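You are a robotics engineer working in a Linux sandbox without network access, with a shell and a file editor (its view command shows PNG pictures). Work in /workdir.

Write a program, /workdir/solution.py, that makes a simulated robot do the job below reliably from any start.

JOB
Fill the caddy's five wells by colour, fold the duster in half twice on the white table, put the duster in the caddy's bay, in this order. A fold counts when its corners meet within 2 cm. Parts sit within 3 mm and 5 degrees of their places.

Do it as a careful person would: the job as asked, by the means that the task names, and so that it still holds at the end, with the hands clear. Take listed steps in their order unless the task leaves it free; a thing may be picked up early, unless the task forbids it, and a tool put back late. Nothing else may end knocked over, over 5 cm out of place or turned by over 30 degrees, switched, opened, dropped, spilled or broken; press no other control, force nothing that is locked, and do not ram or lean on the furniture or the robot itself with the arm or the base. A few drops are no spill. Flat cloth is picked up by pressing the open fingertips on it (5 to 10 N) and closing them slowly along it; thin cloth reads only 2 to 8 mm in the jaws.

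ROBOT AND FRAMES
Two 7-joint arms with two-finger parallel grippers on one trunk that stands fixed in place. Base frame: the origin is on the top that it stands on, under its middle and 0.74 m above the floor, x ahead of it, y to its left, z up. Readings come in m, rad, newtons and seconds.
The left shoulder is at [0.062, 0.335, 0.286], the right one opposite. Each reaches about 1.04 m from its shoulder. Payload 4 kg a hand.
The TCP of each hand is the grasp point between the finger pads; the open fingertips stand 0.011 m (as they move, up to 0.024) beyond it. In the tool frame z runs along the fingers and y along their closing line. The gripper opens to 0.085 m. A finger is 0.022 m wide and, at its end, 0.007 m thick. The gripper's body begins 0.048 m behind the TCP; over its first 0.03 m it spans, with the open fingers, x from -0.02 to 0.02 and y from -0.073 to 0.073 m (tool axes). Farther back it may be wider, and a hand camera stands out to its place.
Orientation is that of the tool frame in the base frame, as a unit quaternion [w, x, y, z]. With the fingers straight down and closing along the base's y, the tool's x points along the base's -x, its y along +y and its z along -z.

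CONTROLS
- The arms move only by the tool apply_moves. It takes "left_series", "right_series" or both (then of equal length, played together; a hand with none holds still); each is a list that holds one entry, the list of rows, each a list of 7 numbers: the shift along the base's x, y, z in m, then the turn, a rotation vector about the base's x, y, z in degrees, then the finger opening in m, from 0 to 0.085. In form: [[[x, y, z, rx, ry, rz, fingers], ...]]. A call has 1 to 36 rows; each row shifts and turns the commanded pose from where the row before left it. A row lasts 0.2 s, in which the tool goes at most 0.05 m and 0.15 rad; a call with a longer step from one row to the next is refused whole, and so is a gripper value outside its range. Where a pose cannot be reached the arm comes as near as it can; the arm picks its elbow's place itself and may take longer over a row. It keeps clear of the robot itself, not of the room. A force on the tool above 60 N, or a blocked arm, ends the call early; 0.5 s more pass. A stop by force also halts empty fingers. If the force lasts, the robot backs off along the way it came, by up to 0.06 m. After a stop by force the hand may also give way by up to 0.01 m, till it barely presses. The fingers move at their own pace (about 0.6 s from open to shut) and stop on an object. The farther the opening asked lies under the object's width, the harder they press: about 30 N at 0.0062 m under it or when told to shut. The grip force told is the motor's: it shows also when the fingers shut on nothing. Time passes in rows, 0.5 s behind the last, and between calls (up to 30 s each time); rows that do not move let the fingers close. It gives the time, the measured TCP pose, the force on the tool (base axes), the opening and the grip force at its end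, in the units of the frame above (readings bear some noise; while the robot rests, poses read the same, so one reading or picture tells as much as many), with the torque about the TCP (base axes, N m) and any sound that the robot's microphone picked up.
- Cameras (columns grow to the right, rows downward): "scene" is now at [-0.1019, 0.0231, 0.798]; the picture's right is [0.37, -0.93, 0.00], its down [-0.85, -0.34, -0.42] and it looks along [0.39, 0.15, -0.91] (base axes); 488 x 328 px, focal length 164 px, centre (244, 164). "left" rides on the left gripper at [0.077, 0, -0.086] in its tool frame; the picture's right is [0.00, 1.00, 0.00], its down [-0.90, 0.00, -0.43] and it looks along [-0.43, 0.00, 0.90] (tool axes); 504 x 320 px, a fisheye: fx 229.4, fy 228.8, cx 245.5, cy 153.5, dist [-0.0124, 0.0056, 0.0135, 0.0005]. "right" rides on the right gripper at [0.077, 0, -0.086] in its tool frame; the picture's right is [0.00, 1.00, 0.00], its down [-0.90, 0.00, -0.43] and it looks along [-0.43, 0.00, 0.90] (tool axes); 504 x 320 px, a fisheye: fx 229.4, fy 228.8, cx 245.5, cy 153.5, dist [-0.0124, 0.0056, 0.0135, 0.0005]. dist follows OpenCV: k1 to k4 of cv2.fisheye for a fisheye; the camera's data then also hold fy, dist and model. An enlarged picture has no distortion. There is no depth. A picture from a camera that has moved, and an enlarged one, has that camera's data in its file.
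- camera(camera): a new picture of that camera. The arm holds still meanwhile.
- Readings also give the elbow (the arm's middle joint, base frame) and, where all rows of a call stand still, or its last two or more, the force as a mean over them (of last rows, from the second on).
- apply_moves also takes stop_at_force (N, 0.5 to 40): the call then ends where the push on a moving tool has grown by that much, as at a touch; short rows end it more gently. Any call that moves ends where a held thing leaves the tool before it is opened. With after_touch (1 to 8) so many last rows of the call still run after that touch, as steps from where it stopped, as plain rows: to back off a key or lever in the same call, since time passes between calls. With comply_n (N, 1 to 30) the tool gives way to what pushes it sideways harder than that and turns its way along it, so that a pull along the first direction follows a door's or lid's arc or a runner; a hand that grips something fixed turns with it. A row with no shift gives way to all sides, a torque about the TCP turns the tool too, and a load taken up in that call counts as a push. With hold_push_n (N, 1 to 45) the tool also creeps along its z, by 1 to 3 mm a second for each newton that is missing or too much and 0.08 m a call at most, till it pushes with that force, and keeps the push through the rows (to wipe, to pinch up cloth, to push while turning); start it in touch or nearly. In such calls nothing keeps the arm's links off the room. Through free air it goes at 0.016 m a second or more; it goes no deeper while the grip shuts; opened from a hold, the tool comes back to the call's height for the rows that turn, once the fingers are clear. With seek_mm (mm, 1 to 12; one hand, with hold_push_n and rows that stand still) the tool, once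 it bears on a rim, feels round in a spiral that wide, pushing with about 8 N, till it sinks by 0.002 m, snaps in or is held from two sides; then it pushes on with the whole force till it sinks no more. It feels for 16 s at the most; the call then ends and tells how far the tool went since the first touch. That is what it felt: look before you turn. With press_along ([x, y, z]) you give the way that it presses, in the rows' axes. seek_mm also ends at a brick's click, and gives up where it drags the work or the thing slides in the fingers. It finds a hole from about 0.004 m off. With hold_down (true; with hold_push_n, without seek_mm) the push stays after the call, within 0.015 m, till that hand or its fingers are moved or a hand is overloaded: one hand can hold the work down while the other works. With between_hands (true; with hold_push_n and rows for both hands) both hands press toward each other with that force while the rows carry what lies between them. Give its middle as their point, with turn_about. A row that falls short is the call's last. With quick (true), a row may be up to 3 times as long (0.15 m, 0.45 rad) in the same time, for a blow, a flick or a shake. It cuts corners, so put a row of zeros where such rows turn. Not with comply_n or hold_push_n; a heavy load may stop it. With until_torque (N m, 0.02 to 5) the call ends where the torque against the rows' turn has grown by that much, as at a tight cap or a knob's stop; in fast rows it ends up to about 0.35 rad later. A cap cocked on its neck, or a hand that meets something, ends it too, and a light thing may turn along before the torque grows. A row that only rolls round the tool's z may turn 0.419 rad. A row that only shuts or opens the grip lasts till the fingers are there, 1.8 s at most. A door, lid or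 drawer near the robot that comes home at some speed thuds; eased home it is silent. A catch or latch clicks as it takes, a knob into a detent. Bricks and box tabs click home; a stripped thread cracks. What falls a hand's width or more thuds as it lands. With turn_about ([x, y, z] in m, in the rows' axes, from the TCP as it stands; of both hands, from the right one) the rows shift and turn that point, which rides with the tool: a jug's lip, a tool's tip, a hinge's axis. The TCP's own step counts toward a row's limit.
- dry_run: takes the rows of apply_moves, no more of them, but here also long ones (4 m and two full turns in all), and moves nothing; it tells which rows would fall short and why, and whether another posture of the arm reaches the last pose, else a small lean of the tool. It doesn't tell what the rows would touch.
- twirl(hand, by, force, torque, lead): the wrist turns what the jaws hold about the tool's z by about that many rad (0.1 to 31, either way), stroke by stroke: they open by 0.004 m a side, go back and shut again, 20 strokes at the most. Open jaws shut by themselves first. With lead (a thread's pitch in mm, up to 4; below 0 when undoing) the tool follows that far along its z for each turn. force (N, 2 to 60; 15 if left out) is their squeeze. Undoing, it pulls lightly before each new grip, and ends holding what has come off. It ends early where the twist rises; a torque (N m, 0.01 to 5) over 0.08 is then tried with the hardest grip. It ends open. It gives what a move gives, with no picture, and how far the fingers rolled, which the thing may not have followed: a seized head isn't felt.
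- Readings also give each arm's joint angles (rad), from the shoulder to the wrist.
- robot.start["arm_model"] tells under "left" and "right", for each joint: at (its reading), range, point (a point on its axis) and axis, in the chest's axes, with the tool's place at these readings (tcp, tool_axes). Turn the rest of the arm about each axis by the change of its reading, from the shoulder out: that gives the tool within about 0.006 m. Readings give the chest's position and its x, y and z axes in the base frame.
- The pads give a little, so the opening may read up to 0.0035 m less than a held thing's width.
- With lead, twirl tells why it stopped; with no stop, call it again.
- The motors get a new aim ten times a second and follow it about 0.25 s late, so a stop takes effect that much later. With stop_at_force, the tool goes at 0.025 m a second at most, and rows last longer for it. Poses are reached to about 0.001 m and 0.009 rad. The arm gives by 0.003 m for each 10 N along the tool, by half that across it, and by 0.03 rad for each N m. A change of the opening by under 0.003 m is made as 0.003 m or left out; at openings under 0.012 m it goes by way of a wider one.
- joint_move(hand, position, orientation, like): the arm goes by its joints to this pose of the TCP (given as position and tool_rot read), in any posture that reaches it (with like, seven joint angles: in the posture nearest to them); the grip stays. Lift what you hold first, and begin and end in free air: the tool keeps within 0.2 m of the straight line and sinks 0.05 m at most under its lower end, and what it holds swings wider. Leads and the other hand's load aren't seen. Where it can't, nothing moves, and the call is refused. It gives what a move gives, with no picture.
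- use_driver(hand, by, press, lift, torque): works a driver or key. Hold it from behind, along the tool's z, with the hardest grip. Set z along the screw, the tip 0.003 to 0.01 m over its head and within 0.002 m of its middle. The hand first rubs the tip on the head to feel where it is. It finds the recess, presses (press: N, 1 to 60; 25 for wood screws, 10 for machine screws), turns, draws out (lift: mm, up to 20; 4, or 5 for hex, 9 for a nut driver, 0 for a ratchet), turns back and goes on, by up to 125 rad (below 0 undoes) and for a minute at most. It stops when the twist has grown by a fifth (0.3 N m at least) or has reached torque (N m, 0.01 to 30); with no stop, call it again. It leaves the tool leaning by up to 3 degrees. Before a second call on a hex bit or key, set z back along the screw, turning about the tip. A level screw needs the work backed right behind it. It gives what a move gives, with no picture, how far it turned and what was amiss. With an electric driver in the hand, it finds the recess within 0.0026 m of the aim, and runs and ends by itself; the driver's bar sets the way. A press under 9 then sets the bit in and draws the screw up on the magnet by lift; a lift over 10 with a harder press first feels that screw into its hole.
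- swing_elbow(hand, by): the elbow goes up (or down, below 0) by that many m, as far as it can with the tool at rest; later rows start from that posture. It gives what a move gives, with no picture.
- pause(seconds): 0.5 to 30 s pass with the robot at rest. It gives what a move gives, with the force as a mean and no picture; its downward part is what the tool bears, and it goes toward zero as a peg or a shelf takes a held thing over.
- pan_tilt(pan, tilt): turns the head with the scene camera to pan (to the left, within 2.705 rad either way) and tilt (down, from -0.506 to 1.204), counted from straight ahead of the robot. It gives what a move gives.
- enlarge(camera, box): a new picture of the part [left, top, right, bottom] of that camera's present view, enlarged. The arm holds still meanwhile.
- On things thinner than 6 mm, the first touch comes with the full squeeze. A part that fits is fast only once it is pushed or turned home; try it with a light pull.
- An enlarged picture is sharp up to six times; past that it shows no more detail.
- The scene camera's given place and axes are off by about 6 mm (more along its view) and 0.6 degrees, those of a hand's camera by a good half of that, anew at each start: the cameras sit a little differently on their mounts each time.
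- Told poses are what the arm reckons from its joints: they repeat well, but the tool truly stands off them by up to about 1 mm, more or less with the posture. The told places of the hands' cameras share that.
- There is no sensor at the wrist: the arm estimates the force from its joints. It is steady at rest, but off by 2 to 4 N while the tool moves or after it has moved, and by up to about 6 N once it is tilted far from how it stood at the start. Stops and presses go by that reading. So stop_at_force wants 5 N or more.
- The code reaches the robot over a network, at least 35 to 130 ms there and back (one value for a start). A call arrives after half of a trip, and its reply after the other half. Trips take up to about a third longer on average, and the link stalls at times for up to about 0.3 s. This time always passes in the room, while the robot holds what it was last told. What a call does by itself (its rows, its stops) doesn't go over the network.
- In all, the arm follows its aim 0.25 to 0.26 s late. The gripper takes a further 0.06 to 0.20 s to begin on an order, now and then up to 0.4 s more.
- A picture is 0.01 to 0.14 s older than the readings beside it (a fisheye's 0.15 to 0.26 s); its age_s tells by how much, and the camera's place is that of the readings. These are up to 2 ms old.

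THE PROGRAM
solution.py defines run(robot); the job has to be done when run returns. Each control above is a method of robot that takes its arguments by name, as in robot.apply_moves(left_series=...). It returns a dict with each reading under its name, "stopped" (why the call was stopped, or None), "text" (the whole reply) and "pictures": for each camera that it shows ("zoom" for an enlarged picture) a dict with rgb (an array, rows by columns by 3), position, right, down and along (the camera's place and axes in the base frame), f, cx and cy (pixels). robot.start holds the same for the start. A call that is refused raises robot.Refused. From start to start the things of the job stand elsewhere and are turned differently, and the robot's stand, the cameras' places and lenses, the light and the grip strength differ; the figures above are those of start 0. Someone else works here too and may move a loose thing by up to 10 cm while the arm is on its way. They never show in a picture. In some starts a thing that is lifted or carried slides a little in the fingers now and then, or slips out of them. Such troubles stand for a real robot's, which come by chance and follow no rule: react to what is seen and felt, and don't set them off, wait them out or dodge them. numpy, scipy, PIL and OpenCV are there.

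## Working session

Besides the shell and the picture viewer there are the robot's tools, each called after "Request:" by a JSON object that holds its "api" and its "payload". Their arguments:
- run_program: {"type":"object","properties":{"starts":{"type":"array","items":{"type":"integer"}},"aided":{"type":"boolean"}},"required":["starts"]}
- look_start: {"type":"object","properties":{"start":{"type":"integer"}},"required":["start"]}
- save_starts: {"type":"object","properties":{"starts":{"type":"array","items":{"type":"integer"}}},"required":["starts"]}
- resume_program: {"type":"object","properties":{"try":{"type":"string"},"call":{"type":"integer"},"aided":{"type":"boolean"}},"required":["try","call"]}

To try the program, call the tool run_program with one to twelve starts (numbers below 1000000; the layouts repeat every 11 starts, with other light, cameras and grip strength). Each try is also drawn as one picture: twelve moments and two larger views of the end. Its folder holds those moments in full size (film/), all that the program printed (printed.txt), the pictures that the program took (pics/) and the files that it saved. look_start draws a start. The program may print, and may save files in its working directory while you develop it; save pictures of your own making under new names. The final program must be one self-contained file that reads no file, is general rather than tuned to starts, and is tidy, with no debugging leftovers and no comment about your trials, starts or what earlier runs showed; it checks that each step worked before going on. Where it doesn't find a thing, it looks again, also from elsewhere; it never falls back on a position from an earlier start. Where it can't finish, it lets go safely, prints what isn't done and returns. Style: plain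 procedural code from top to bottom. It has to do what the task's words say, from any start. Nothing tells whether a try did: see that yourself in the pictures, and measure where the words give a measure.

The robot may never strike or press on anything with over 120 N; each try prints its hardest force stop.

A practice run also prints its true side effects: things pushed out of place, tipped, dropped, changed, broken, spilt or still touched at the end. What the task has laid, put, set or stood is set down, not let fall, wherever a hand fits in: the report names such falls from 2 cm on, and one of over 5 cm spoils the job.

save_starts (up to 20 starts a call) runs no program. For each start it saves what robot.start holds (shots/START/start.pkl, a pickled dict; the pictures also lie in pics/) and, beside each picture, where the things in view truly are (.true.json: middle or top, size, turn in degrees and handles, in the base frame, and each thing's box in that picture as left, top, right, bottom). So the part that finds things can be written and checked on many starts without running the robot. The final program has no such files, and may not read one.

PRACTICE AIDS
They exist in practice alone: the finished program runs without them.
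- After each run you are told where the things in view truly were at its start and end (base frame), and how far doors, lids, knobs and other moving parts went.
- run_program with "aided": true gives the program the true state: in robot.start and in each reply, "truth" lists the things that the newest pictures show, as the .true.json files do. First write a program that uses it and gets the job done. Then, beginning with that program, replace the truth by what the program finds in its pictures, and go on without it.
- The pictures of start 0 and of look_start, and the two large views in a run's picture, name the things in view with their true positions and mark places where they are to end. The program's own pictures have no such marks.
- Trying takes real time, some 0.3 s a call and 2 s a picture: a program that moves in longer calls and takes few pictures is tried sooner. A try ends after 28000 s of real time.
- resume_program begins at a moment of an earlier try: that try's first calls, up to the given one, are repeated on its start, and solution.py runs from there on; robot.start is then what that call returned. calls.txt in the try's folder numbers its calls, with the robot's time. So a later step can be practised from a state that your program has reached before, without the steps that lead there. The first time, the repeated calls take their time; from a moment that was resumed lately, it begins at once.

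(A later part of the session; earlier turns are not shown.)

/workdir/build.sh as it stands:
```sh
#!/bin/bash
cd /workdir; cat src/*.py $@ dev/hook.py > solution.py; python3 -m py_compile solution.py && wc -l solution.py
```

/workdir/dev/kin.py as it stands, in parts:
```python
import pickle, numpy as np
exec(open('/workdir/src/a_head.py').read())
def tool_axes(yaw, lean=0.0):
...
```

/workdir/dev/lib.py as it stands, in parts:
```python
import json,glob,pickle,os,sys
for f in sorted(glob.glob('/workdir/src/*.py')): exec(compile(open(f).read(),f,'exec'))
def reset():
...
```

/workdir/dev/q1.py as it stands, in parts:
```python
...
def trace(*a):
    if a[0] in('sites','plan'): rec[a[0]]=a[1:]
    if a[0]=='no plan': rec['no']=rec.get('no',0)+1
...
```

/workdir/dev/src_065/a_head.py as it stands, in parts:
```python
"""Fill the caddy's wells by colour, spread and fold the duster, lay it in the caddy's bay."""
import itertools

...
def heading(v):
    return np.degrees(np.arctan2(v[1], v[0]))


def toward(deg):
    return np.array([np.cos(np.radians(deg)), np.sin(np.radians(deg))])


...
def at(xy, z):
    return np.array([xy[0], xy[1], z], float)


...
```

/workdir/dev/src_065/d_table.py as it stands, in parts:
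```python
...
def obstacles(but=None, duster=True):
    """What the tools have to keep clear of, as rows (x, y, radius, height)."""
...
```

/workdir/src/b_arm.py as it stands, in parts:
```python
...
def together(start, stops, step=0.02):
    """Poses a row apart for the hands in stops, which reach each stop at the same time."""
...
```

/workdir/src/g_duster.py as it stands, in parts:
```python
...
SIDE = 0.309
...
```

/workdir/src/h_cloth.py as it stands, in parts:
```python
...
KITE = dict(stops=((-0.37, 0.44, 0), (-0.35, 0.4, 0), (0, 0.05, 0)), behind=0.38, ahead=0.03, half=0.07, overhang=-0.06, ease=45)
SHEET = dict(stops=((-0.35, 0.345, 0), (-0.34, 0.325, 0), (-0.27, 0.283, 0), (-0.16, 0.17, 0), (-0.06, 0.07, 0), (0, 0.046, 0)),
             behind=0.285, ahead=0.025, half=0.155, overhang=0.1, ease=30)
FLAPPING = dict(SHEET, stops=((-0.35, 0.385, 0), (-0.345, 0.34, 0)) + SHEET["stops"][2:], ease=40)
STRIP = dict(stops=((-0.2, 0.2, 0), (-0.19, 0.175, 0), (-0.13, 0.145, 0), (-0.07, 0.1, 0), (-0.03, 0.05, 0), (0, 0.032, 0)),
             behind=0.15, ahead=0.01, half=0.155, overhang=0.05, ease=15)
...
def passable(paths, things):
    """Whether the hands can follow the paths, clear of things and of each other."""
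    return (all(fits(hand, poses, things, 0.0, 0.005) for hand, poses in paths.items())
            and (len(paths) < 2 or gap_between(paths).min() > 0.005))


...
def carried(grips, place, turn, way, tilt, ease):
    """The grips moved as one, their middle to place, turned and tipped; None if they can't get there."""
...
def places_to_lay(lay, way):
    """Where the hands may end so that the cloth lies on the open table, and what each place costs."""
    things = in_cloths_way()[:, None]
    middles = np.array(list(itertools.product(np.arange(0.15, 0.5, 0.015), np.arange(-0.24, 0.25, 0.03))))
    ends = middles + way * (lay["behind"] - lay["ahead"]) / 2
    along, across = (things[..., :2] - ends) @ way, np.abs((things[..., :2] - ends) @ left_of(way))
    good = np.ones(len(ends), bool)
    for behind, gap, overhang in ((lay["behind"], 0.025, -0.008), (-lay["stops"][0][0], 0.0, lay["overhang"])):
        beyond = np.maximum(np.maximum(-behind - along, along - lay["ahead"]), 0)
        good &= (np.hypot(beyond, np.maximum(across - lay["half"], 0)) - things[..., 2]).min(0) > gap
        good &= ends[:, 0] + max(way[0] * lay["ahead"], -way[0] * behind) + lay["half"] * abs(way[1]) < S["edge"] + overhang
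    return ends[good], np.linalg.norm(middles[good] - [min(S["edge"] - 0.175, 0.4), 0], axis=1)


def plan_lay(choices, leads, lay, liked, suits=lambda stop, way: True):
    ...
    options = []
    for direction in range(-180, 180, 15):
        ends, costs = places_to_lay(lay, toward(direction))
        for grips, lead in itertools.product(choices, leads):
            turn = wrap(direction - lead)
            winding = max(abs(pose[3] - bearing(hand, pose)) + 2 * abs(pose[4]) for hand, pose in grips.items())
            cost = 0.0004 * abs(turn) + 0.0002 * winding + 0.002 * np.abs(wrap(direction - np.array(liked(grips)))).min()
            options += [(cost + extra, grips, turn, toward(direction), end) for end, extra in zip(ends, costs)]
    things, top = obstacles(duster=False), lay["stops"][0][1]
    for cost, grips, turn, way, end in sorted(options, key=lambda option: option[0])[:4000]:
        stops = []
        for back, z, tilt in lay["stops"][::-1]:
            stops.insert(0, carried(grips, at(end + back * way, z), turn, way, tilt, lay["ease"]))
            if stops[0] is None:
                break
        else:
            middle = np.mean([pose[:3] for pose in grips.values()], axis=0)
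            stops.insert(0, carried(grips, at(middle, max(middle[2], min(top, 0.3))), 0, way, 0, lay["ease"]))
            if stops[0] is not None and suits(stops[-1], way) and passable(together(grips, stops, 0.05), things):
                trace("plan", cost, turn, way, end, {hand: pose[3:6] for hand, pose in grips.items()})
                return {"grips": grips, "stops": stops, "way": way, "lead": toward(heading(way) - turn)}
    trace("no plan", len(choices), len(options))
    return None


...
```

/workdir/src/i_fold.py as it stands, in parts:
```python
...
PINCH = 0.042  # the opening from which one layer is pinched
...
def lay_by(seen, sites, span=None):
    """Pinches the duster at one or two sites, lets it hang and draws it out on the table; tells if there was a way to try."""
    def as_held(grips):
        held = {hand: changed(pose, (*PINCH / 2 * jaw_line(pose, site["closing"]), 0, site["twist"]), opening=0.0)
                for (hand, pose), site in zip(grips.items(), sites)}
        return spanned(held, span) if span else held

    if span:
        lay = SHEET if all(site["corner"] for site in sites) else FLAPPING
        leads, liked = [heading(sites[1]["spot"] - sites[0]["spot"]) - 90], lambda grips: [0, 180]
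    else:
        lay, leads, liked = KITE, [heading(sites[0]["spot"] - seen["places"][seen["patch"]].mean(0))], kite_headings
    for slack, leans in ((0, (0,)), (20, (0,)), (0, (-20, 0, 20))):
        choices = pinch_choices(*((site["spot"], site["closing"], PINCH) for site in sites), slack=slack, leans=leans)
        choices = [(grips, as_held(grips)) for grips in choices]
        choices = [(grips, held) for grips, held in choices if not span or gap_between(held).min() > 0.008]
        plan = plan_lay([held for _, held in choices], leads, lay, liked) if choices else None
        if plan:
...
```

View /workdir/pics/m.png

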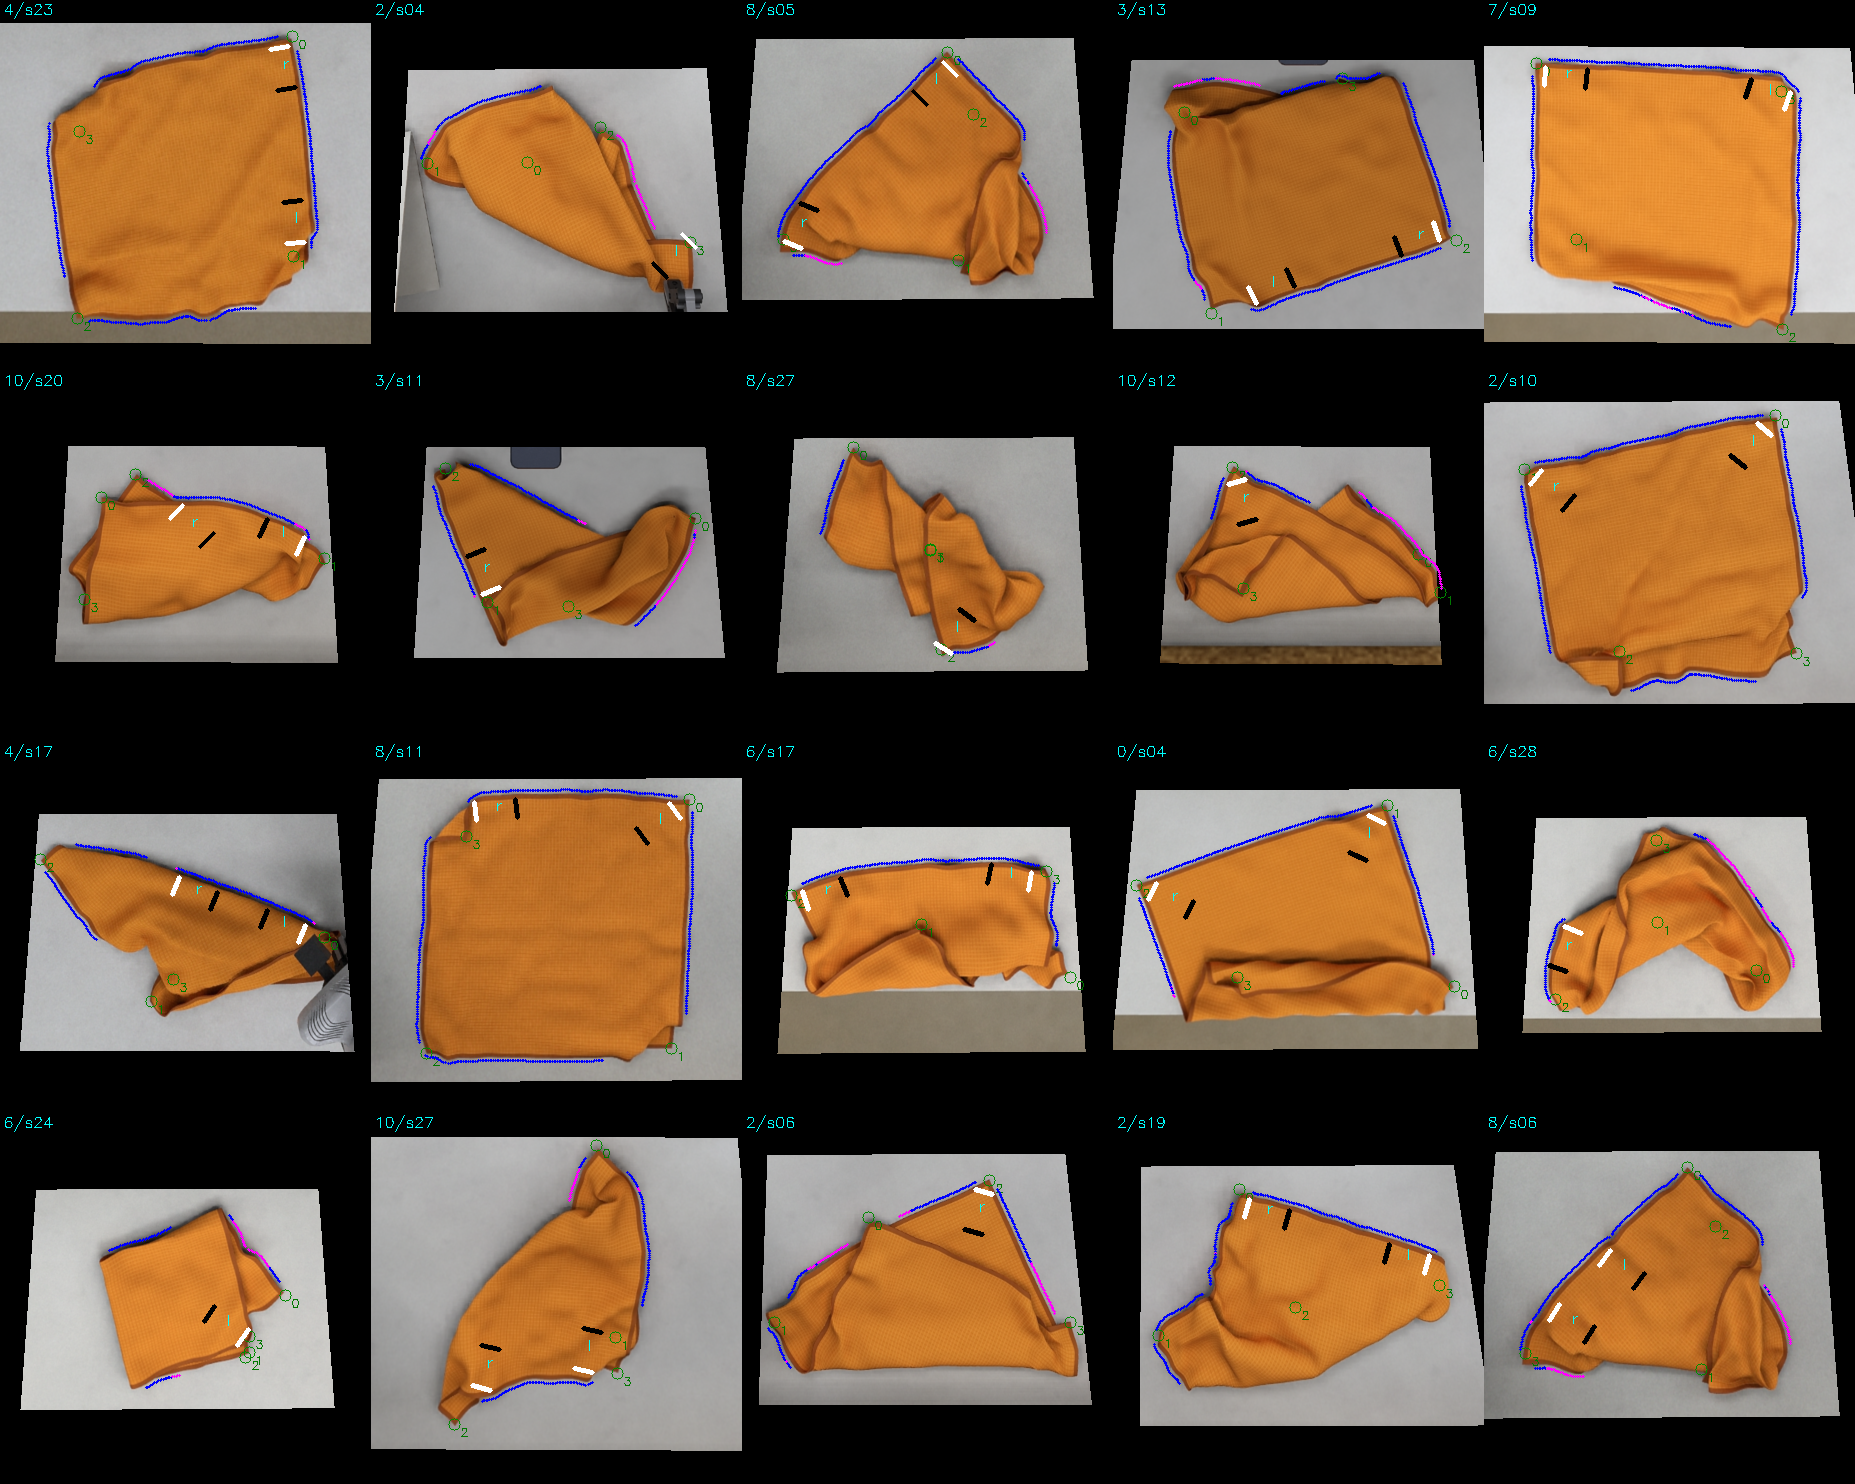

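```bash
cd /workdir && cat > dev/ed.py <<'EOF'
def sub(path, old, new, count=1):
    path='/workdir/src/'+path if '/' not in path else path
    s=open(path).read()
    assert s.count(old)>=1, (path, old[:60])
    open(path,'w').write(s.replace(old,new,count))
def between(path, a, b, new):
    path='/workdir/src/'+path if '/' not in path else path
    s=open(path).read(); i=s.index(a); j=s.index(b,i) if b else len(s)
    open(path,'w').write(s[:i]+new+s[j:])
B,G,H,I,F,Z='b_arm.py','g_duster.py','h_cloth.py','i_fold.py','f_wells.py','z_run.py'
EOF
python3 - <<'EOF'
exec(open('/workdir/dev/ed.py').read())
between(H,'SHEET = dict','STRIP = dict','''SHEET = dict(stops=((-0.325, 0.345, 0), (-0.32, 0.322, 0), (-0.26, 0.28, 0), (-0.16, 0.172, 0), (-0.06, 0.072, 0), (0, 0.046, 0)),
             behind=0.294, ahead=0.015, half=0.155, overhang=0.1, ease=30)
FLAPPING = dict(SHEET, stops=((-0.325, 0.385, 0), (-0.322, 0.335, 0)) + SHEET["stops"][2:], ease=40)
''')
sub(H,'(lay["behind"], 0.025, -0.008)','(lay["behind"], 0.02, -0.016)')
sub(H,'np.arange(0.15, 0.5, 0.015)','np.arange(0.15, 0.5, 0.012)')
between(H,'    things, top = obstacles(duster=False), lay','    trace("no plan"','''    things, top, failures = obstacles(duster=False), lay["stops"][0][1], collections.Counter()
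    for cost, grips, turn, way, end in sorted(options, key=lambda option: option[0]):
        if failures[id(grips), turn] > 15 or sum(failures.values()) > 1200:
            continue
        stops = []
        for back, z, tilt in lay["stops"][::-1]:
            stops.insert(0, carried(grips, at(end + back * way, z), turn, way, tilt, lay["ease"]))
            if stops[0] is None:
                break
        else:
            middle = np.mean([pose[:3] for pose in grips.values()], axis=0)
            stops.insert(0, carried(grips, at(middle, max(middle[2], min(top, 0.3))), 0, way, 0, lay["ease"]))
            if stops[0] is not None and not suits(stops[-1], way):
                continue
            if stops[0] is not None and passable(together(grips, stops, 0.05), things):
                trace("plan", cost, turn, way.round(2), end, {hand: pose[3:6] for hand, pose in grips.items()})
                return {"grips": grips, "stops": stops, "way": way, "lead": toward(heading(way) - turn)}
        failures[id(grips), turn] += 1
''')
sub('a_head.py','import itertools','import collections\nimport itertools')
sub(I,'''        lay = SHEET if all(site["corner"] for site in sites) else FLAPPING
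''','''        inset = 0.015 + PINCH * np.sin(np.radians(min(site["angle"] for site in sites)))
        lay = dict(SHEET if all(site["corner"] for site in sites) else FLAPPING, ahead=inset, behind=SIDE - inset)
''')
EOF
python3 dev/q1.py 2 2>&1 | cut -c1-300
```

```text
10/s20 1.0 None ([([0.454, 0.104], -116, 0, False, 19), ([0.441, -0.003], 47, 45, False, -9)], np.float64(0.07252334059711293), 0, (-20, 0, 20)) (np.float64(-8.1897104188713), array([-0.97,  0.26]), array([0.18325335, 0.03610526]))
2/s07 20.2 3 ([([0.378, 0.155], -15, None, True, 0)], None, 0, (0,)) (np.float64(-57.83266194481973), array([0., 1.]), array([0.402, 0.325]))
7/s25 0.2 None ([([0.205, 0.015], -68, 0, False, 7), ([0.306, -0.173], 110, 0, True, 8)], np.float64(0.16999999999999998), 0, (0,)) (np.float64(-28.15396731557479), array([-1., -0.]), array([ 1.18500000e-01, -1.70838228e-17]))
8/s08 2.3 None ([([0.442, 0.127], -169, 0, False, 4), ([0.269, 0.081], -33, 45, True, 3)], np.float64(0.13252334059711296), 20, (0,)) (np.float64(75.24114531212197), array([-1., -0.]), array([0.2265, 0.03  ]))
4/s20 0.2 None ([([0.44, 0.115], -142, 0, False, 10), ([0.326, -0.01], 51, 0, False, -3)], np.float64(0.12799999999999997), 0, (0,)) (np.float64(42.500742688350186), array([-1., -0.]), array([ 1.66500000e-01, -1.70838228e-17]))
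6/s26 0.3 None ([([0.316, 0.139], -155, None, True, 0)], None, 0, (0,)) (np.float64(38.324917638967605), array([0., 1.]), array([0.258, 0.175]))
4/s23 36.2 2 ([([0.38, 0.146], -176, 0, False, 0), ([0.197, 0.132], 10, 0, True, -6)], np.float64(0.142), 0, (-20, 0, 20)) (np.float64(-79.13677617810288), array([0.97, 0.26]), array([0.41674665, 0.03610526]))
10/s06 0.3 None ([([0.407, 0.127], 184, None, False, 0)], None, 0, (0,)) (np.float64(-4.782526447485338), array([ 0., -1.]), array([ 0.402, -0.145]))
4/s12 0.2 None ([([0.365, 0.062], -35, None, False, 0)], None, 0, (0,)) (np.float64(34.82532721528321), array([0., 1.]), array([0.318, 0.175]))
6/s28 0.2 None ([([0.351, -0.128], -21, 0, False, 0)], None, 0, (0,)) (np.float64(-11.8485280307072), array([ 0., -1.]), array([ 0.258, -0.175]))
8/s09 2.8 None ([([0.498, 0.141], -174, 0, True, 3), ([0.29, 0.108], 12, 0, True, -3)], np.float64(0.16599999999999998), 0, (0,)) (np.float64(-83.98397086815305), array([0.97, 0.26]), array([0.47674665, 0.03610526]))
10/s25 3.3 None ([([0.444, 0.136], 219, 90, False, 29), ([0.376, 0.164], -11, 0, False, -12)], np.float64(0.061000000000000006), 0, (-20, 0, 20)) (np.float64(-37.30551484696949), array([0.87, 0.5 ]), array([0.45081054, 0.06975   ]))
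3/s11 1.2 1 ([([0.223, -0.065], -158, 0, True, 0)], None, 0, (0,)) (np.float64(-11.809953264289163), array([ 0., -1.]), array([ 0.258, -0.175]))
2/s14 0.3 None ([([0.384, -0.032], 136, 45, True, -1), ([0.384, 0.217], -129, 45, True, -6)], np.float64(0.20304668119422598), 0, (0,)) (np.float64(-0.024343610238332758), array([1., 0.]), array([0.43980152, 0.09      ]))
3/s17 0.2 None ([([0.24, -0.06], 120, None, True, 0)], None, 0, (0,)) (np.float64(0.9668815540331934), array([ 0., -1.]), array([ 0.258, -0.175]))
10/s10 0.3 None ([([0.438, -0.079], 15, None, True, 0)], None, 0, (0,)) (np.float64(44.24686882512512), array([ 0., -1.]), array([ 0.402, -0.145]))
7/s12 0.3 None ([([0.32, -0.113], 81, 0, True, 5), ([0.338, 0.128], -94, 0, False, 0)], np.float64(0.19799999999999995), 0, (0,)) (np.float64(4.274103938276312), array([1., 0.]), array([0.3975, 0.    ]))
0/s08 0.2 None ([([0.328, -0.101], 89, 0, False, 4), ([0.314, 0.123], -136, 45, True, 5)], np.float64(0.17652334059711297), 0, (0,)) (np.float64(-3.7060457660278985), array([1., 0.]), array([0.3975, 0.    ]))
2/s22 0.8 None ([([0.276, 0.054], -10, 0, True, 1), ([0.402, 0.034], 174, 0, False, -3)], np.float64(0.08399999999999996), 0, (-20, 0, 20)) (np.float64(-50.77425182097875), array([-0.87, -0.5 ]), array([0.18518946, 0.02025   ]))
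3/s07 0.3 None ([([0.394, 0.041], 202, 45, True, 3), ([0.206, 0.109], -4, 0, False, -16)], np.float64(0.16052334059711296), 0, (0,)) (np.float64(-70.12472189592984), array([1., 0.]), array([0.3975, 0.    ]))
```

View /workdir/pics/m.png

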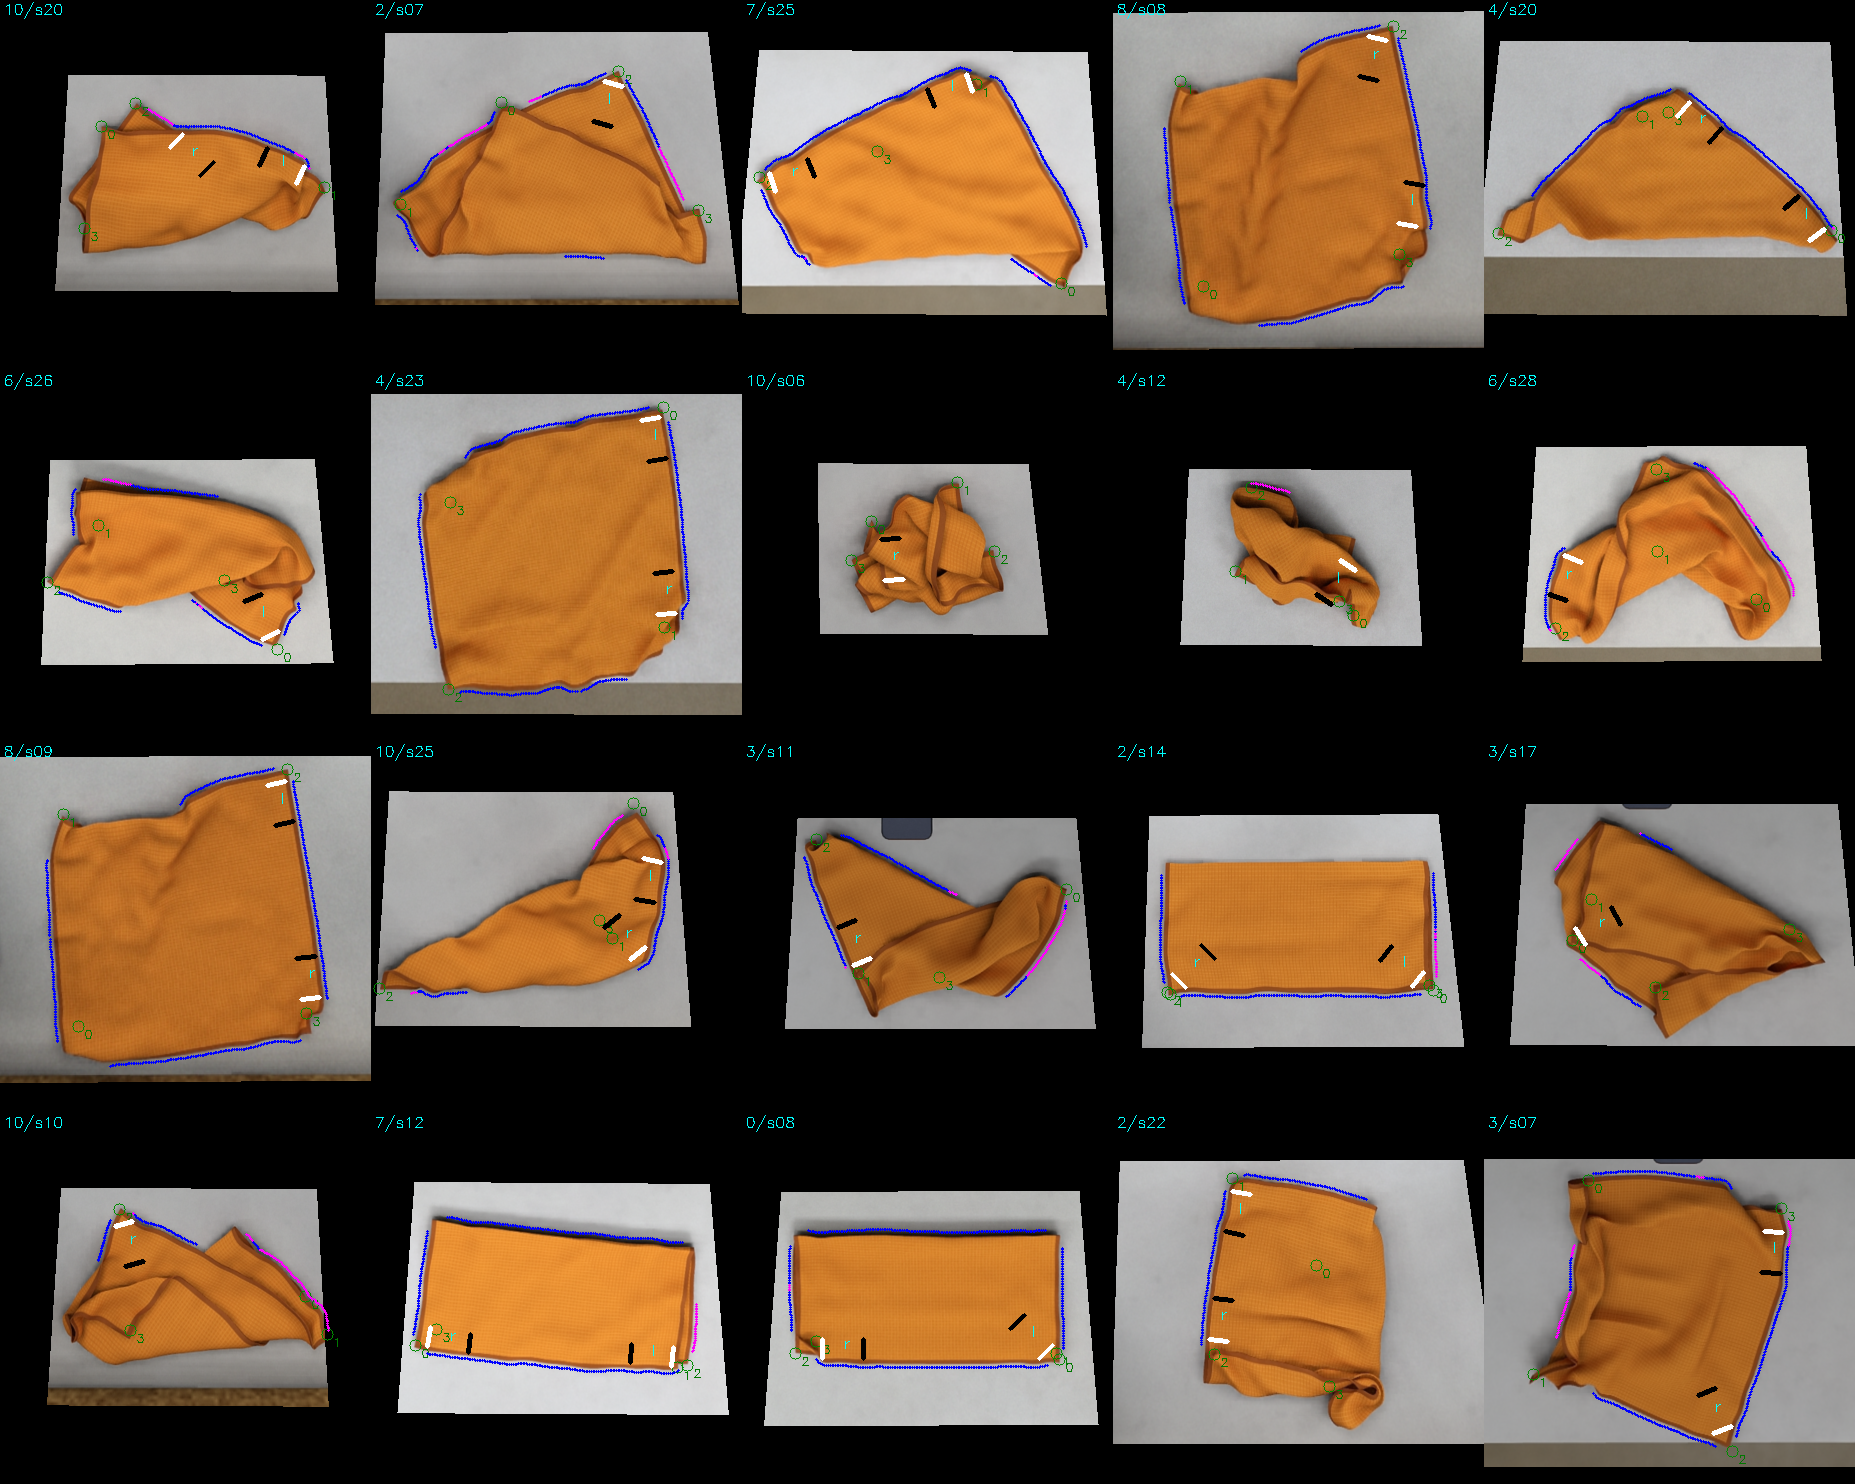

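```bash
cd /workdir && ./build.sh && python3 -m pyflakes solution.py 2>/dev/null | head
```

```text
2402 solution.py
```

Request:
{"api": "run_program", "payload": {"starts": [0,1,2,3,4,5,6,7,8,9,10,11], "aided": true}}

```text
start 0: the program ran to its end; ended at 167 s after 124 calls; force stops 0; side effects: none; picture: runs/067_start0/film.png
truly, at the start (base frame, m): glue stick middle [0.2, -0.156, 0.046], turned 148.0 degrees; oil bottle middle [0.321, -0.166, 0.044], turned 172.0 degrees; nozzle tube middle [0.341, 0.064, 0.031], turned -173.0 degrees; paste bottle middle [0.297, 0.059, 0.035], turned 175.0 degrees; grease pot middle [0.155, -0.233, 0.025], turned 61.0 degrees; duster middle [0.21, 0.152, 0.023], its own corners [[0.247, 0.157, 0.001], [0.182, 0.23, 0.001], [0.243, 0.175, 0.001], [0.152, 0.025, 0.001]], 18% lying open; white table top [0.09, 0.2, 0.0], turned -90.0 degrees; caddy's bay top [0.273, 0.525, 0.004], turned -90.0 degrees; care caddy middle [0.24, 0.525, 0.011], turned 90.0 degrees
truly, at the end (base frame, m): glue stick middle [0.132, 0.312, 0.013], turned 169.0 degrees; oil bottle middle [0.321, -0.166, 0.044], turned 172.0 degrees; nozzle tube middle [0.341, 0.064, 0.031], turned -173.0 degrees; paste bottle middle [0.297, 0.059, 0.035], turned 175.0 degrees; grease pot middle [0.155, -0.233, 0.025], turned 61.0 degrees; duster middle [0.21, 0.152, 0.023], its own corners [[0.247, 0.157, 0.001], [0.182, 0.23, 0.001], [0.243, 0.175, 0.001], [0.152, 0.025, 0.001]], 18% lying open; white table top [0.09, 0.2, 0.0], turned -90.0 degrees; caddy's bay top [0.273, 0.525, 0.004], turned -90.0 degrees; care caddy middle [0.24, 0.525, 0.011], turned 90.0 degrees; leaflet middle [-0.136, 0.453, 0.133], turned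 83.0 degrees
Not done: the glue stick can't be gripped where it is

start 1: the program ran to its end; ended at 1012 s after 570 calls; force stops 0; side effects: none; picture: runs/067_start1/film.png
truly, at the start (base frame, m): glue stick middle [0.164, -0.013, 0.046], turned -62.0 degrees; oil bottle middle [0.273, -0.199, 0.044], turned -73.0 degrees; nozzle tube middle [0.386, 0.027, 0.031], turned 91.0 degrees; paste bottle middle [0.239, -0.145, 0.035], turned 139.0 degrees; grease pot middle [0.345, -0.156, 0.025], turned 98.0 degrees; duster middle [0.313, 0.157, 0.023], its own corners [[0.365, 0.163, 0.001], [0.3, 0.26, 0.001], [0.365, 0.179, 0.041], [0.243, 0.056, 0.001]], 20% lying open; white table top [0.14, 0.2, 0.0], turned -90.0 degrees; caddy's bay top [0.322, 0.525, 0.004], turned -90.0 degrees; care caddy middle [0.29, 0.525, 0.011], turned 90.0 degrees
truly, at the end (base frame, m): grease pot middle [0.189, 0.613, 0.029], turned -113.0 degrees; duster middle [0.31, -0.1, 0.012], its own corners [[0.281, 0.057, 0.001], [0.359, 0.01, 0.026], [0.233, -0.231, 0.002], [0.255, -0.116, 0.001]], 31% lying open; white table top [0.14, 0.2, 0.0], turned -90.0 degrees; caddy's bay top [0.325, 0.528, 0.004], turned -91.0 degrees; care caddy middle [0.293, 0.528, 0.011], turned 89.0 degrees
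Not done: practice time is up

start 2: the program ran to its end; ended at 149 s after 104 calls; force stops 0; side effects: ck glue is still touched; picture: runs/067_start2/film.png
truly, at the start (base frame, m): glue stick middle [0.101, 0.189, 0.046], turned -61.0 degrees; oil bottle middle [0.393, -0.032, 0.044], turned 77.0 degrees; nozzle tube middle [0.083, 0.021, 0.031], turned 101.0 degrees; paste bottle middle [0.193, 0.009, 0.035], turned 27.0 degrees; grease pot middle [0.304, 0.18, 0.025], turned 8.0 degrees; duster middle [0.121, -0.193, 0.019], its own corners [[0.087, -0.216, 0.001], [0.179, -0.256, 0.001], [0.076, -0.241, 0.001], [0.1, -0.056, 0.001]], 21% lying open; white table top [0.26, -0.25, 0.0], turned 90.0 degrees; caddy's bay top [0.078, -0.575, 0.004], turned 90.0 degrees; leaflet middle [0.429, -0.343, 0.133], turned -80.0 degrees
truly, at the end (base frame, m): glue stick middle [0.166, 0.121, 0.138], turned 146.0 degrees; oil bottle middle [0.393, -0.032, 0.044], turned 77.0 degrees; nozzle tube middle [0.083, 0.021, 0.031], turned 101.0 degrees; paste bottle middle [0.193, 0.009, 0.035], turned 27.0 degrees; grease pot middle [0.304, 0.18, 0.025], turned 8.0 degrees; duster middle [0.121, -0.193, 0.019], its own corners [[0.087, -0.216, 0.001], [0.179, -0.256, 0.001], [0.076, -0.241, 0.001], [0.1, -0.056, 0.001]], 21% lying open; white table top [0.26, -0.25, 0.0], turned 90.0 degrees; caddy's bay top [0.078, -0.575, 0.004], turned 90.0 degrees
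Not done: there is no clear way for the glue stick

start 3: the program ran to its end; ended at 1026 s after 605 calls; force stops 0; side effects: none; picture: runs/067_start3/film.png
truly, at the start (base frame, m): glue stick middle [0.175, -0.187, 0.046], turned -120.0 degrees; oil bottle middle [0.348, -0.262, 0.044], turned -55.0 degrees; nozzle tube middle [0.2, -0.097, 0.031], turned 152.0 degrees; paste bottle middle [0.142, -0.119, 0.035], turned 180.0 degrees; grease pot middle [0.17, -0.031, 0.025], turned -135.0 degrees; duster middle [0.239, 0.192, 0.022], its own corners [[0.286, 0.185, 0.001], [0.235, 0.277, 0.001], [0.283, 0.231, 0.066], [0.191, 0.05, 0.001]], 20% lying open; white table top [0.09, 0.2, 0.0], turned -90.0 degrees; caddy's bay top [0.273, 0.525, 0.004], turned -90.0 degrees; care caddy middle [0.24, 0.525, 0.011], turned 90.0 degrees
truly, at the end (base frame, m): grease pot middle [0.134, 0.616, 0.029], turned 34.0 degrees; duster middle [0.235, -0.084, 0.006], its own corners [[0.329, 0.002, 0.001], [0.351, -0.243, 0.016], [0.226, -0.215, 0.001], [0.098, 0.029, 0.004]], 70% lying open; white table top [0.09, 0.2, 0.0], turned -90.0 degrees; caddy's bay top [0.27, 0.529, 0.004], turned -91.0 degrees; care caddy middle [0.238, 0.53, 0.011], turned 89.0 degrees
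Not done: practice time is up

start 4: the program ran to its end; ended at 1060 s after 588 calls; force stops 0; side effects: none; picture: runs/067_start4/film.png
truly, at the start (base frame, m): glue stick middle [0.225, -0.04, 0.046], turned -166.0 degrees; oil bottle middle [0.364, 0.069, 0.044], turned -101.0 degrees; nozzle tube middle [0.066, -0.2, 0.031], turned 100.0 degrees; paste bottle middle [0.392, -0.232, 0.035], turned -137.0 degrees; grease pot middle [0.186, 0.043, 0.025], turned 23.0 degrees; duster middle [0.295, 0.25, 0.021], its own corners [[0.33, 0.265, 0.001], [0.254, 0.355, 0.001], [0.351, 0.279, 0.001], [0.233, 0.133, 0.001]], 24% lying open; white table top [0.14, 0.25, 0.0], turned -90.0 degrees; caddy's bay top [0.323, 0.575, 0.004], turned -90.0 degrees; care caddy middle [0.29, 0.575, 0.011], turned 90.0 degrees
truly, at the end (base frame, m): grease pot middle [0.188, 0.654, 0.029], turned 179.0 degrees; duster middle [0.329, -0.016, 0.007], its own corners [[0.223, -0.178, 0.001], [0.212, 0.087, 0.002], [0.45, 0.043, 0.001], [0.399, -0.09, 0.005]], 74% lying open; white table top [0.14, 0.25, 0.0], turned -90.0 degrees; caddy's bay top [0.325, 0.573, 0.004], turned -89.0 degrees; care caddy middle [0.293, 0.572, 0.011], turned 91.0 degrees
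Not done: practice time is up

start 5: the program ran to its end; ended at 1039 s after 660 calls; force stops 1, the hardest at 62 N; side effects: none; picture: runs/067_start5/film.png
truly, at the start (base frame, m): glue stick middle [0.399, -0.113, 0.046], turned 24.0 degrees; oil bottle middle [0.136, -0.067, 0.044], turned 113.0 degrees; nozzle tube middle [0.057, -0.186, 0.031], turned -156.0 degrees; paste bottle middle [0.291, -0.051, 0.035], turned 125.0 degrees; grease pot middle [0.36, -0.196, 0.025], turned 2.0 degrees; duster middle [0.194, 0.183, 0.02], its own corners [[0.241, 0.183, 0.001], [0.206, 0.267, 0.001], [0.252, 0.182, 0.009], [0.159, 0.054, 0.001]], 22% lying open; white table top [0.09, 0.2, 0.0], turned -90.0 degrees; caddy's bay top [0.272, 0.525, 0.004], turned -90.0 degrees; care caddy middle [0.24, 0.525, 0.011], turned 90.0 degrees
truly, at the end (base frame, m): glue stick middle [0.134, 0.443, 0.05], turned 122.0 degrees; oil bottle middle [0.135, 0.486, 0.048], turned -79.0 degrees; nozzle tube middle [0.136, 0.528, 0.035], turned -79.0 degrees; paste bottle middle [0.136, 0.568, 0.039], turned -78.0 degrees; grease pot middle [0.137, 0.614, 0.029], turned -140.0 degrees; duster middle [0.241, 0.072, 0.012], its own corners [[0.196, -0.066, 0.007], [0.248, 0.09, 0.024], [0.212, 0.034, 0.019], [0.294, -0.057, 0.001]], 33% lying open; white table top [0.09, 0.2, 0.0], turned -90.0 degrees; caddy's bay top [0.273, 0.528, 0.004], turned -91.0 degrees; care caddy middle [0.241, 0.529, 0.011], turned 89.0 degrees
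Not done: practice time is up

start 6: the program ran to its end; ended at 1031 s after 604 calls; force stops 1, the hardest at 60 N; side effects: none; picture: runs/067_start6/film.png
truly, at the start (base frame, m): glue stick middle [0.192, -0.19, 0.046], turned -105.0 degrees; oil bottle middle [0.142, -0.022, 0.044], turned 65.0 degrees; nozzle tube middle [0.192, -0.247, 0.031], turned 102.0 degrees; paste bottle middle [0.303, -0.017, 0.035], turned 100.0 degrees; grease pot middle [0.247, -0.221, 0.025], turned -171.0 degrees; duster middle [0.189, 0.199, 0.027], its own corners [[0.253, 0.183, 0.004], [0.197, 0.267, 0.001], [0.245, 0.222, 0.059], [0.17, 0.071, 0.001]], 21% lying open; white table top [0.09, 0.2, 0.0], turned -90.0 degrees; caddy's bay top [0.273, 0.525, 0.004], turned -90.0 degrees; care caddy middle [0.24, 0.525, 0.011], turned 90.0 degrees
truly, at the end (base frame, m): grease pot middle [0.134, 0.61, 0.029], turned -11.0 degrees; duster middle [0.267, 0.003, 0.006], its own corners [[0.427, -0.133, 0.001], [0.167, -0.115, 0.01], [0.124, 0.144, 0.001], [0.377, 0.081, 0.011]], 81% lying open; white table top [0.09, 0.2, 0.0], turned -90.0 degrees; caddy's bay top [0.272, 0.526, 0.004], turned -91.0 degrees; care caddy middle [0.239, 0.527, 0.011], turned 89.0 degrees
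Not done: practice time is up

start 7: the program ran to its end; ended at 996 s after 579 calls; force stops 1, the hardest at 65 N; side effects: none; picture: runs/067_start7/film.png
truly, at the start (base frame, m): glue stick middle [0.264, -0.217, 0.046], turned 178.0 degrees; oil bottle middle [0.276, -0.042, 0.044], turned 107.0 degrees; nozzle tube middle [0.12, -0.145, 0.031], turned 101.0 degrees; paste bottle middle [0.344, -0.031, 0.035], turned 20.0 degrees; grease pot middle [0.243, -0.106, 0.025], turned -117.0 degrees; duster middle [0.244, 0.222, 0.019], its own corners [[0.285, 0.235, 0.001], [0.192, 0.279, 0.001], [0.274, 0.278, 0.025], [0.281, 0.085, 0.001]], 21% lying open; white table top [0.09, 0.2, 0.0], turned -90.0 degrees; caddy's bay top [0.273, 0.525, 0.004], turned -90.0 degrees; care caddy middle [0.24, 0.525, 0.011], turned 90.0 degrees
truly, at the end (base frame, m): nozzle tube middle [0.135, 0.519, 0.035], turned -101.0 degrees; paste bottle middle [0.135, 0.559, 0.039], turned 162.0 degrees; grease pot middle [0.134, 0.605, 0.029], turned 25.0 degrees; duster middle [0.277, 0.112, 0.012], its own corners [[0.262, 0.133, 0.001], [0.286, 0.178, 0.001], [0.29, -0.026, 0.027], [0.322, 0.0, 0.001]], 31% lying open; white table top [0.09, 0.2, 0.0], turned -90.0 degrees; caddy's bay top [0.272, 0.524, 0.004], turned -90.0 degrees; care caddy middle [0.24, 0.524, 0.011], turned 90.0 degrees
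Not done: practice time is up

start 8: the program ran to its end; ended at 1063 s after 578 calls; force stops 0; side effects: none; picture: runs/067_start8/film.png
truly, at the start (base frame, m): glue stick middle [0.052, 0.071, 0.046], turned -71.0 degrees; oil bottle middle [0.038, -0.105, 0.044], turned -138.0 degrees; nozzle tube middle [0.018, 0.173, 0.031], turned 85.0 degrees; paste bottle middle [0.144, 0.093, 0.035], turned 139.0 degrees; grease pot middle [0.166, 0.221, 0.025], turned -125.0 degrees; duster middle [0.181, -0.198, 0.018], its own corners [[0.146, -0.193, 0.001], [0.191, -0.289, 0.001], [0.112, -0.189, 0.016], [0.256, -0.068, 0.001]], 21% lying open; white table top [0.26, -0.25, 0.0], turned 90.0 degrees; caddy's bay top [0.078, -0.575, 0.004], turned 90.0 degrees; leaflet middle [0.414, -0.446, 0.133], turned -83.0 degrees; care caddy middle [0.11, -0.575, 0.011], turned -90.0 degrees
truly, at the end (base frame, m): glue stick middle [0.215, -0.489, 0.05], turned 138.0 degrees; oil bottle middle [0.215, -0.532, 0.048], turned 124.0 degrees; nozzle tube middle [0.214, -0.573, 0.035], turned 34.0 degrees; paste bottle middle [0.214, -0.614, 0.039], turned 120.0 degrees; grease pot middle [0.214, -0.659, 0.029], turned -144.0 degrees; duster middle [0.398, -0.016, 0.014], its own corners [[0.372, 0.137, 0.041], [0.351, -0.136, 0.004], [0.41, 0.011, 0.001], [0.36, -0.072, 0.015]], 27% lying open; white table top [0.26, -0.25, 0.0], turned 90.0 degrees; caddy's bay top [0.077, -0.576, 0.004], turned 90.0 degrees; leaflet middle [0.414, -0.446, 0.133], turned -83.0 degrees; care caddy middle [0.11, -0.576, 0.011], turned -90.0 degrees
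Not done: practice time is up

start 9: the program ran to its end; ended at 1045 s after 606 calls; force stops 0; side effects: none; picture: runs/067_start9/film.png
truly, at the start (base frame, m): glue stick middle [0.407, 0.006, 0.046], turned 58.0 degrees; oil bottle middle [0.279, 0.029, 0.044], turned 135.0 degrees; nozzle tube middle [0.089, 0.097, 0.031], turned -44.0 degrees; paste bottle middle [0.116, -0.143, 0.035], turned -83.0 degrees; grease pot middle [0.224, -0.139, 0.025], turned -49.0 degrees; duster middle [0.305, 0.26, 0.019], its own corners [[0.35, 0.271, 0.001], [0.277, 0.361, 0.001], [0.365, 0.286, 0.018], [0.252, 0.136, 0.001]], 22% lying open; white table top [0.14, 0.3, 0.0], turned -90.0 degrees; caddy's bay top [0.323, 0.625, 0.004], turned -90.0 degrees; care caddy middle [0.29, 0.625, 0.011], turned 90.0 degrees
truly, at the end (base frame, m): paste bottle middle [0.186, 0.657, 0.039], turned -6.0 degrees; grease pot middle [0.185, 0.702, 0.029], turned 112.0 degrees; duster middle [0.315, 0.014, 0.009], its own corners [[0.49, -0.104, 0.011], [0.353, 0.053, 0.002], [0.223, 0.115, 0.001], [0.243, -0.065, 0.011]], 57% lying open; white table top [0.14, 0.3, 0.0], turned -90.0 degrees; care caddy middle [0.291, 0.622, 0.011], turned 91.0 degrees; leaflet middle [-0.057, 0.617, 0.133], turned 103.0 degrees
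Not done: practice time is up

start 10: the program ran to its end; ended at 1020 s after 576 calls; force stops 0; side effects: none; picture: runs/067_start10/film.png
truly, at the start (base frame, m): glue stick middle [0.096, 0.21, 0.046], turned -122.0 degrees; oil bottle middle [0.022, 0.089, 0.044], turned -69.0 degrees; nozzle tube middle [0.336, 0.059, 0.031], turned -142.0 degrees; paste bottle middle [0.186, 0.105, 0.035], turned 133.0 degrees; grease pot middle [0.304, -0.061, 0.025], turned -121.0 degrees; duster middle [0.165, -0.214, 0.019], its own corners [[0.135, -0.237, 0.001], [0.222, -0.288, 0.001], [0.116, -0.268, 0.001], [0.118, -0.106, 0.001]], 21% lying open; white table top [0.26, -0.25, 0.0], turned 90.0 degrees; caddy's bay top [0.078, -0.575, 0.004], turned 90.0 degrees; leaflet middle [0.41, -0.47, 0.133], turned -82.0 degrees
truly, at the end (base frame, m): glue stick middle [0.215, -0.487, 0.05], turned -148.0 degrees; oil bottle middle [0.215, -0.529, 0.048], turned 136.0 degrees; nozzle tube middle [0.215, -0.572, 0.035], turned -152.0 degrees; paste bottle middle [0.215, -0.612, 0.039], turned 119.0 degrees; grease pot middle [0.216, -0.658, 0.029], turned -124.0 degrees; duster middle [0.372, -0.009, 0.015], its own corners [[0.369, 0.1, 0.009], [0.418, -0.075, 0.013], [0.45, -0.037, 0.009], [0.329, 0.075, 0.022]], 32% lying open; white table top [0.26, -0.25, 0.0], turned 90.0 degrees; caddy's bay top [0.078, -0.575, 0.004], turned 90.0 degrees; leaflet middle [0.41, -0.47, 0.133], turned -82.0 degrees; care caddy middle [0.11, -0.575, 0.011], turned -90.0 degrees
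Not done: practice time is up

start 11: the program ran to its end; ended at 1022 s after 555 calls; force stops 0; side effects: none; picture: runs/067_start11/film.png
truly, at the start (base frame, m): glue stick middle [0.2, -0.156, 0.046], turned 148.0 degrees; oil bottle middle [0.321, -0.166, 0.044], turned 172.0 degrees; nozzle tube middle [0.341, 0.064, 0.031], turned -173.0 degrees; paste bottle middle [0.297, 0.059, 0.035], turned 175.0 degrees; grease pot middle [0.155, -0.233, 0.025], turned 61.0 degrees; duster middle [0.21, 0.152, 0.023], its own corners [[0.247, 0.157, 0.001], [0.182, 0.23, 0.001], [0.243, 0.175, 0.001], [0.152, 0.025, 0.001]], 18% lying open; white table top [0.09, 0.2, 0.0], turned -90.0 degrees; caddy's bay top [0.273, 0.525, 0.004], turned -90.0 degrees; care caddy middle [0.24, 0.525, 0.011], turned 90.0 degrees
truly, at the end (base frame, m): glue stick middle [0.132, 0.446, 0.05], turned -49.0 degrees; oil bottle middle [0.132, 0.489, 0.048], turned -35.0 degrees; nozzle tube middle [0.134, 0.531, 0.035], turned -83.0 degrees; paste bottle middle [0.135, 0.571, 0.039], turned -46.0 degrees; grease pot middle [0.135, 0.617, 0.029], turned 171.0 degrees; duster middle [0.259, 0.023, 0.014], its own corners [[0.318, 0.06, 0.001], [0.261, 0.14, 0.001], [0.257, -0.039, 0.001], [0.301, -0.114, 0.019]], 35% lying open; white table top [0.09, 0.2, 0.0], turned -90.0 degrees; caddy's bay top [0.271, 0.53, 0.004], turned -91.0 degrees; care caddy middle [0.239, 0.531, 0.011], turned 89.0 degrees
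Not done: practice time is up
```

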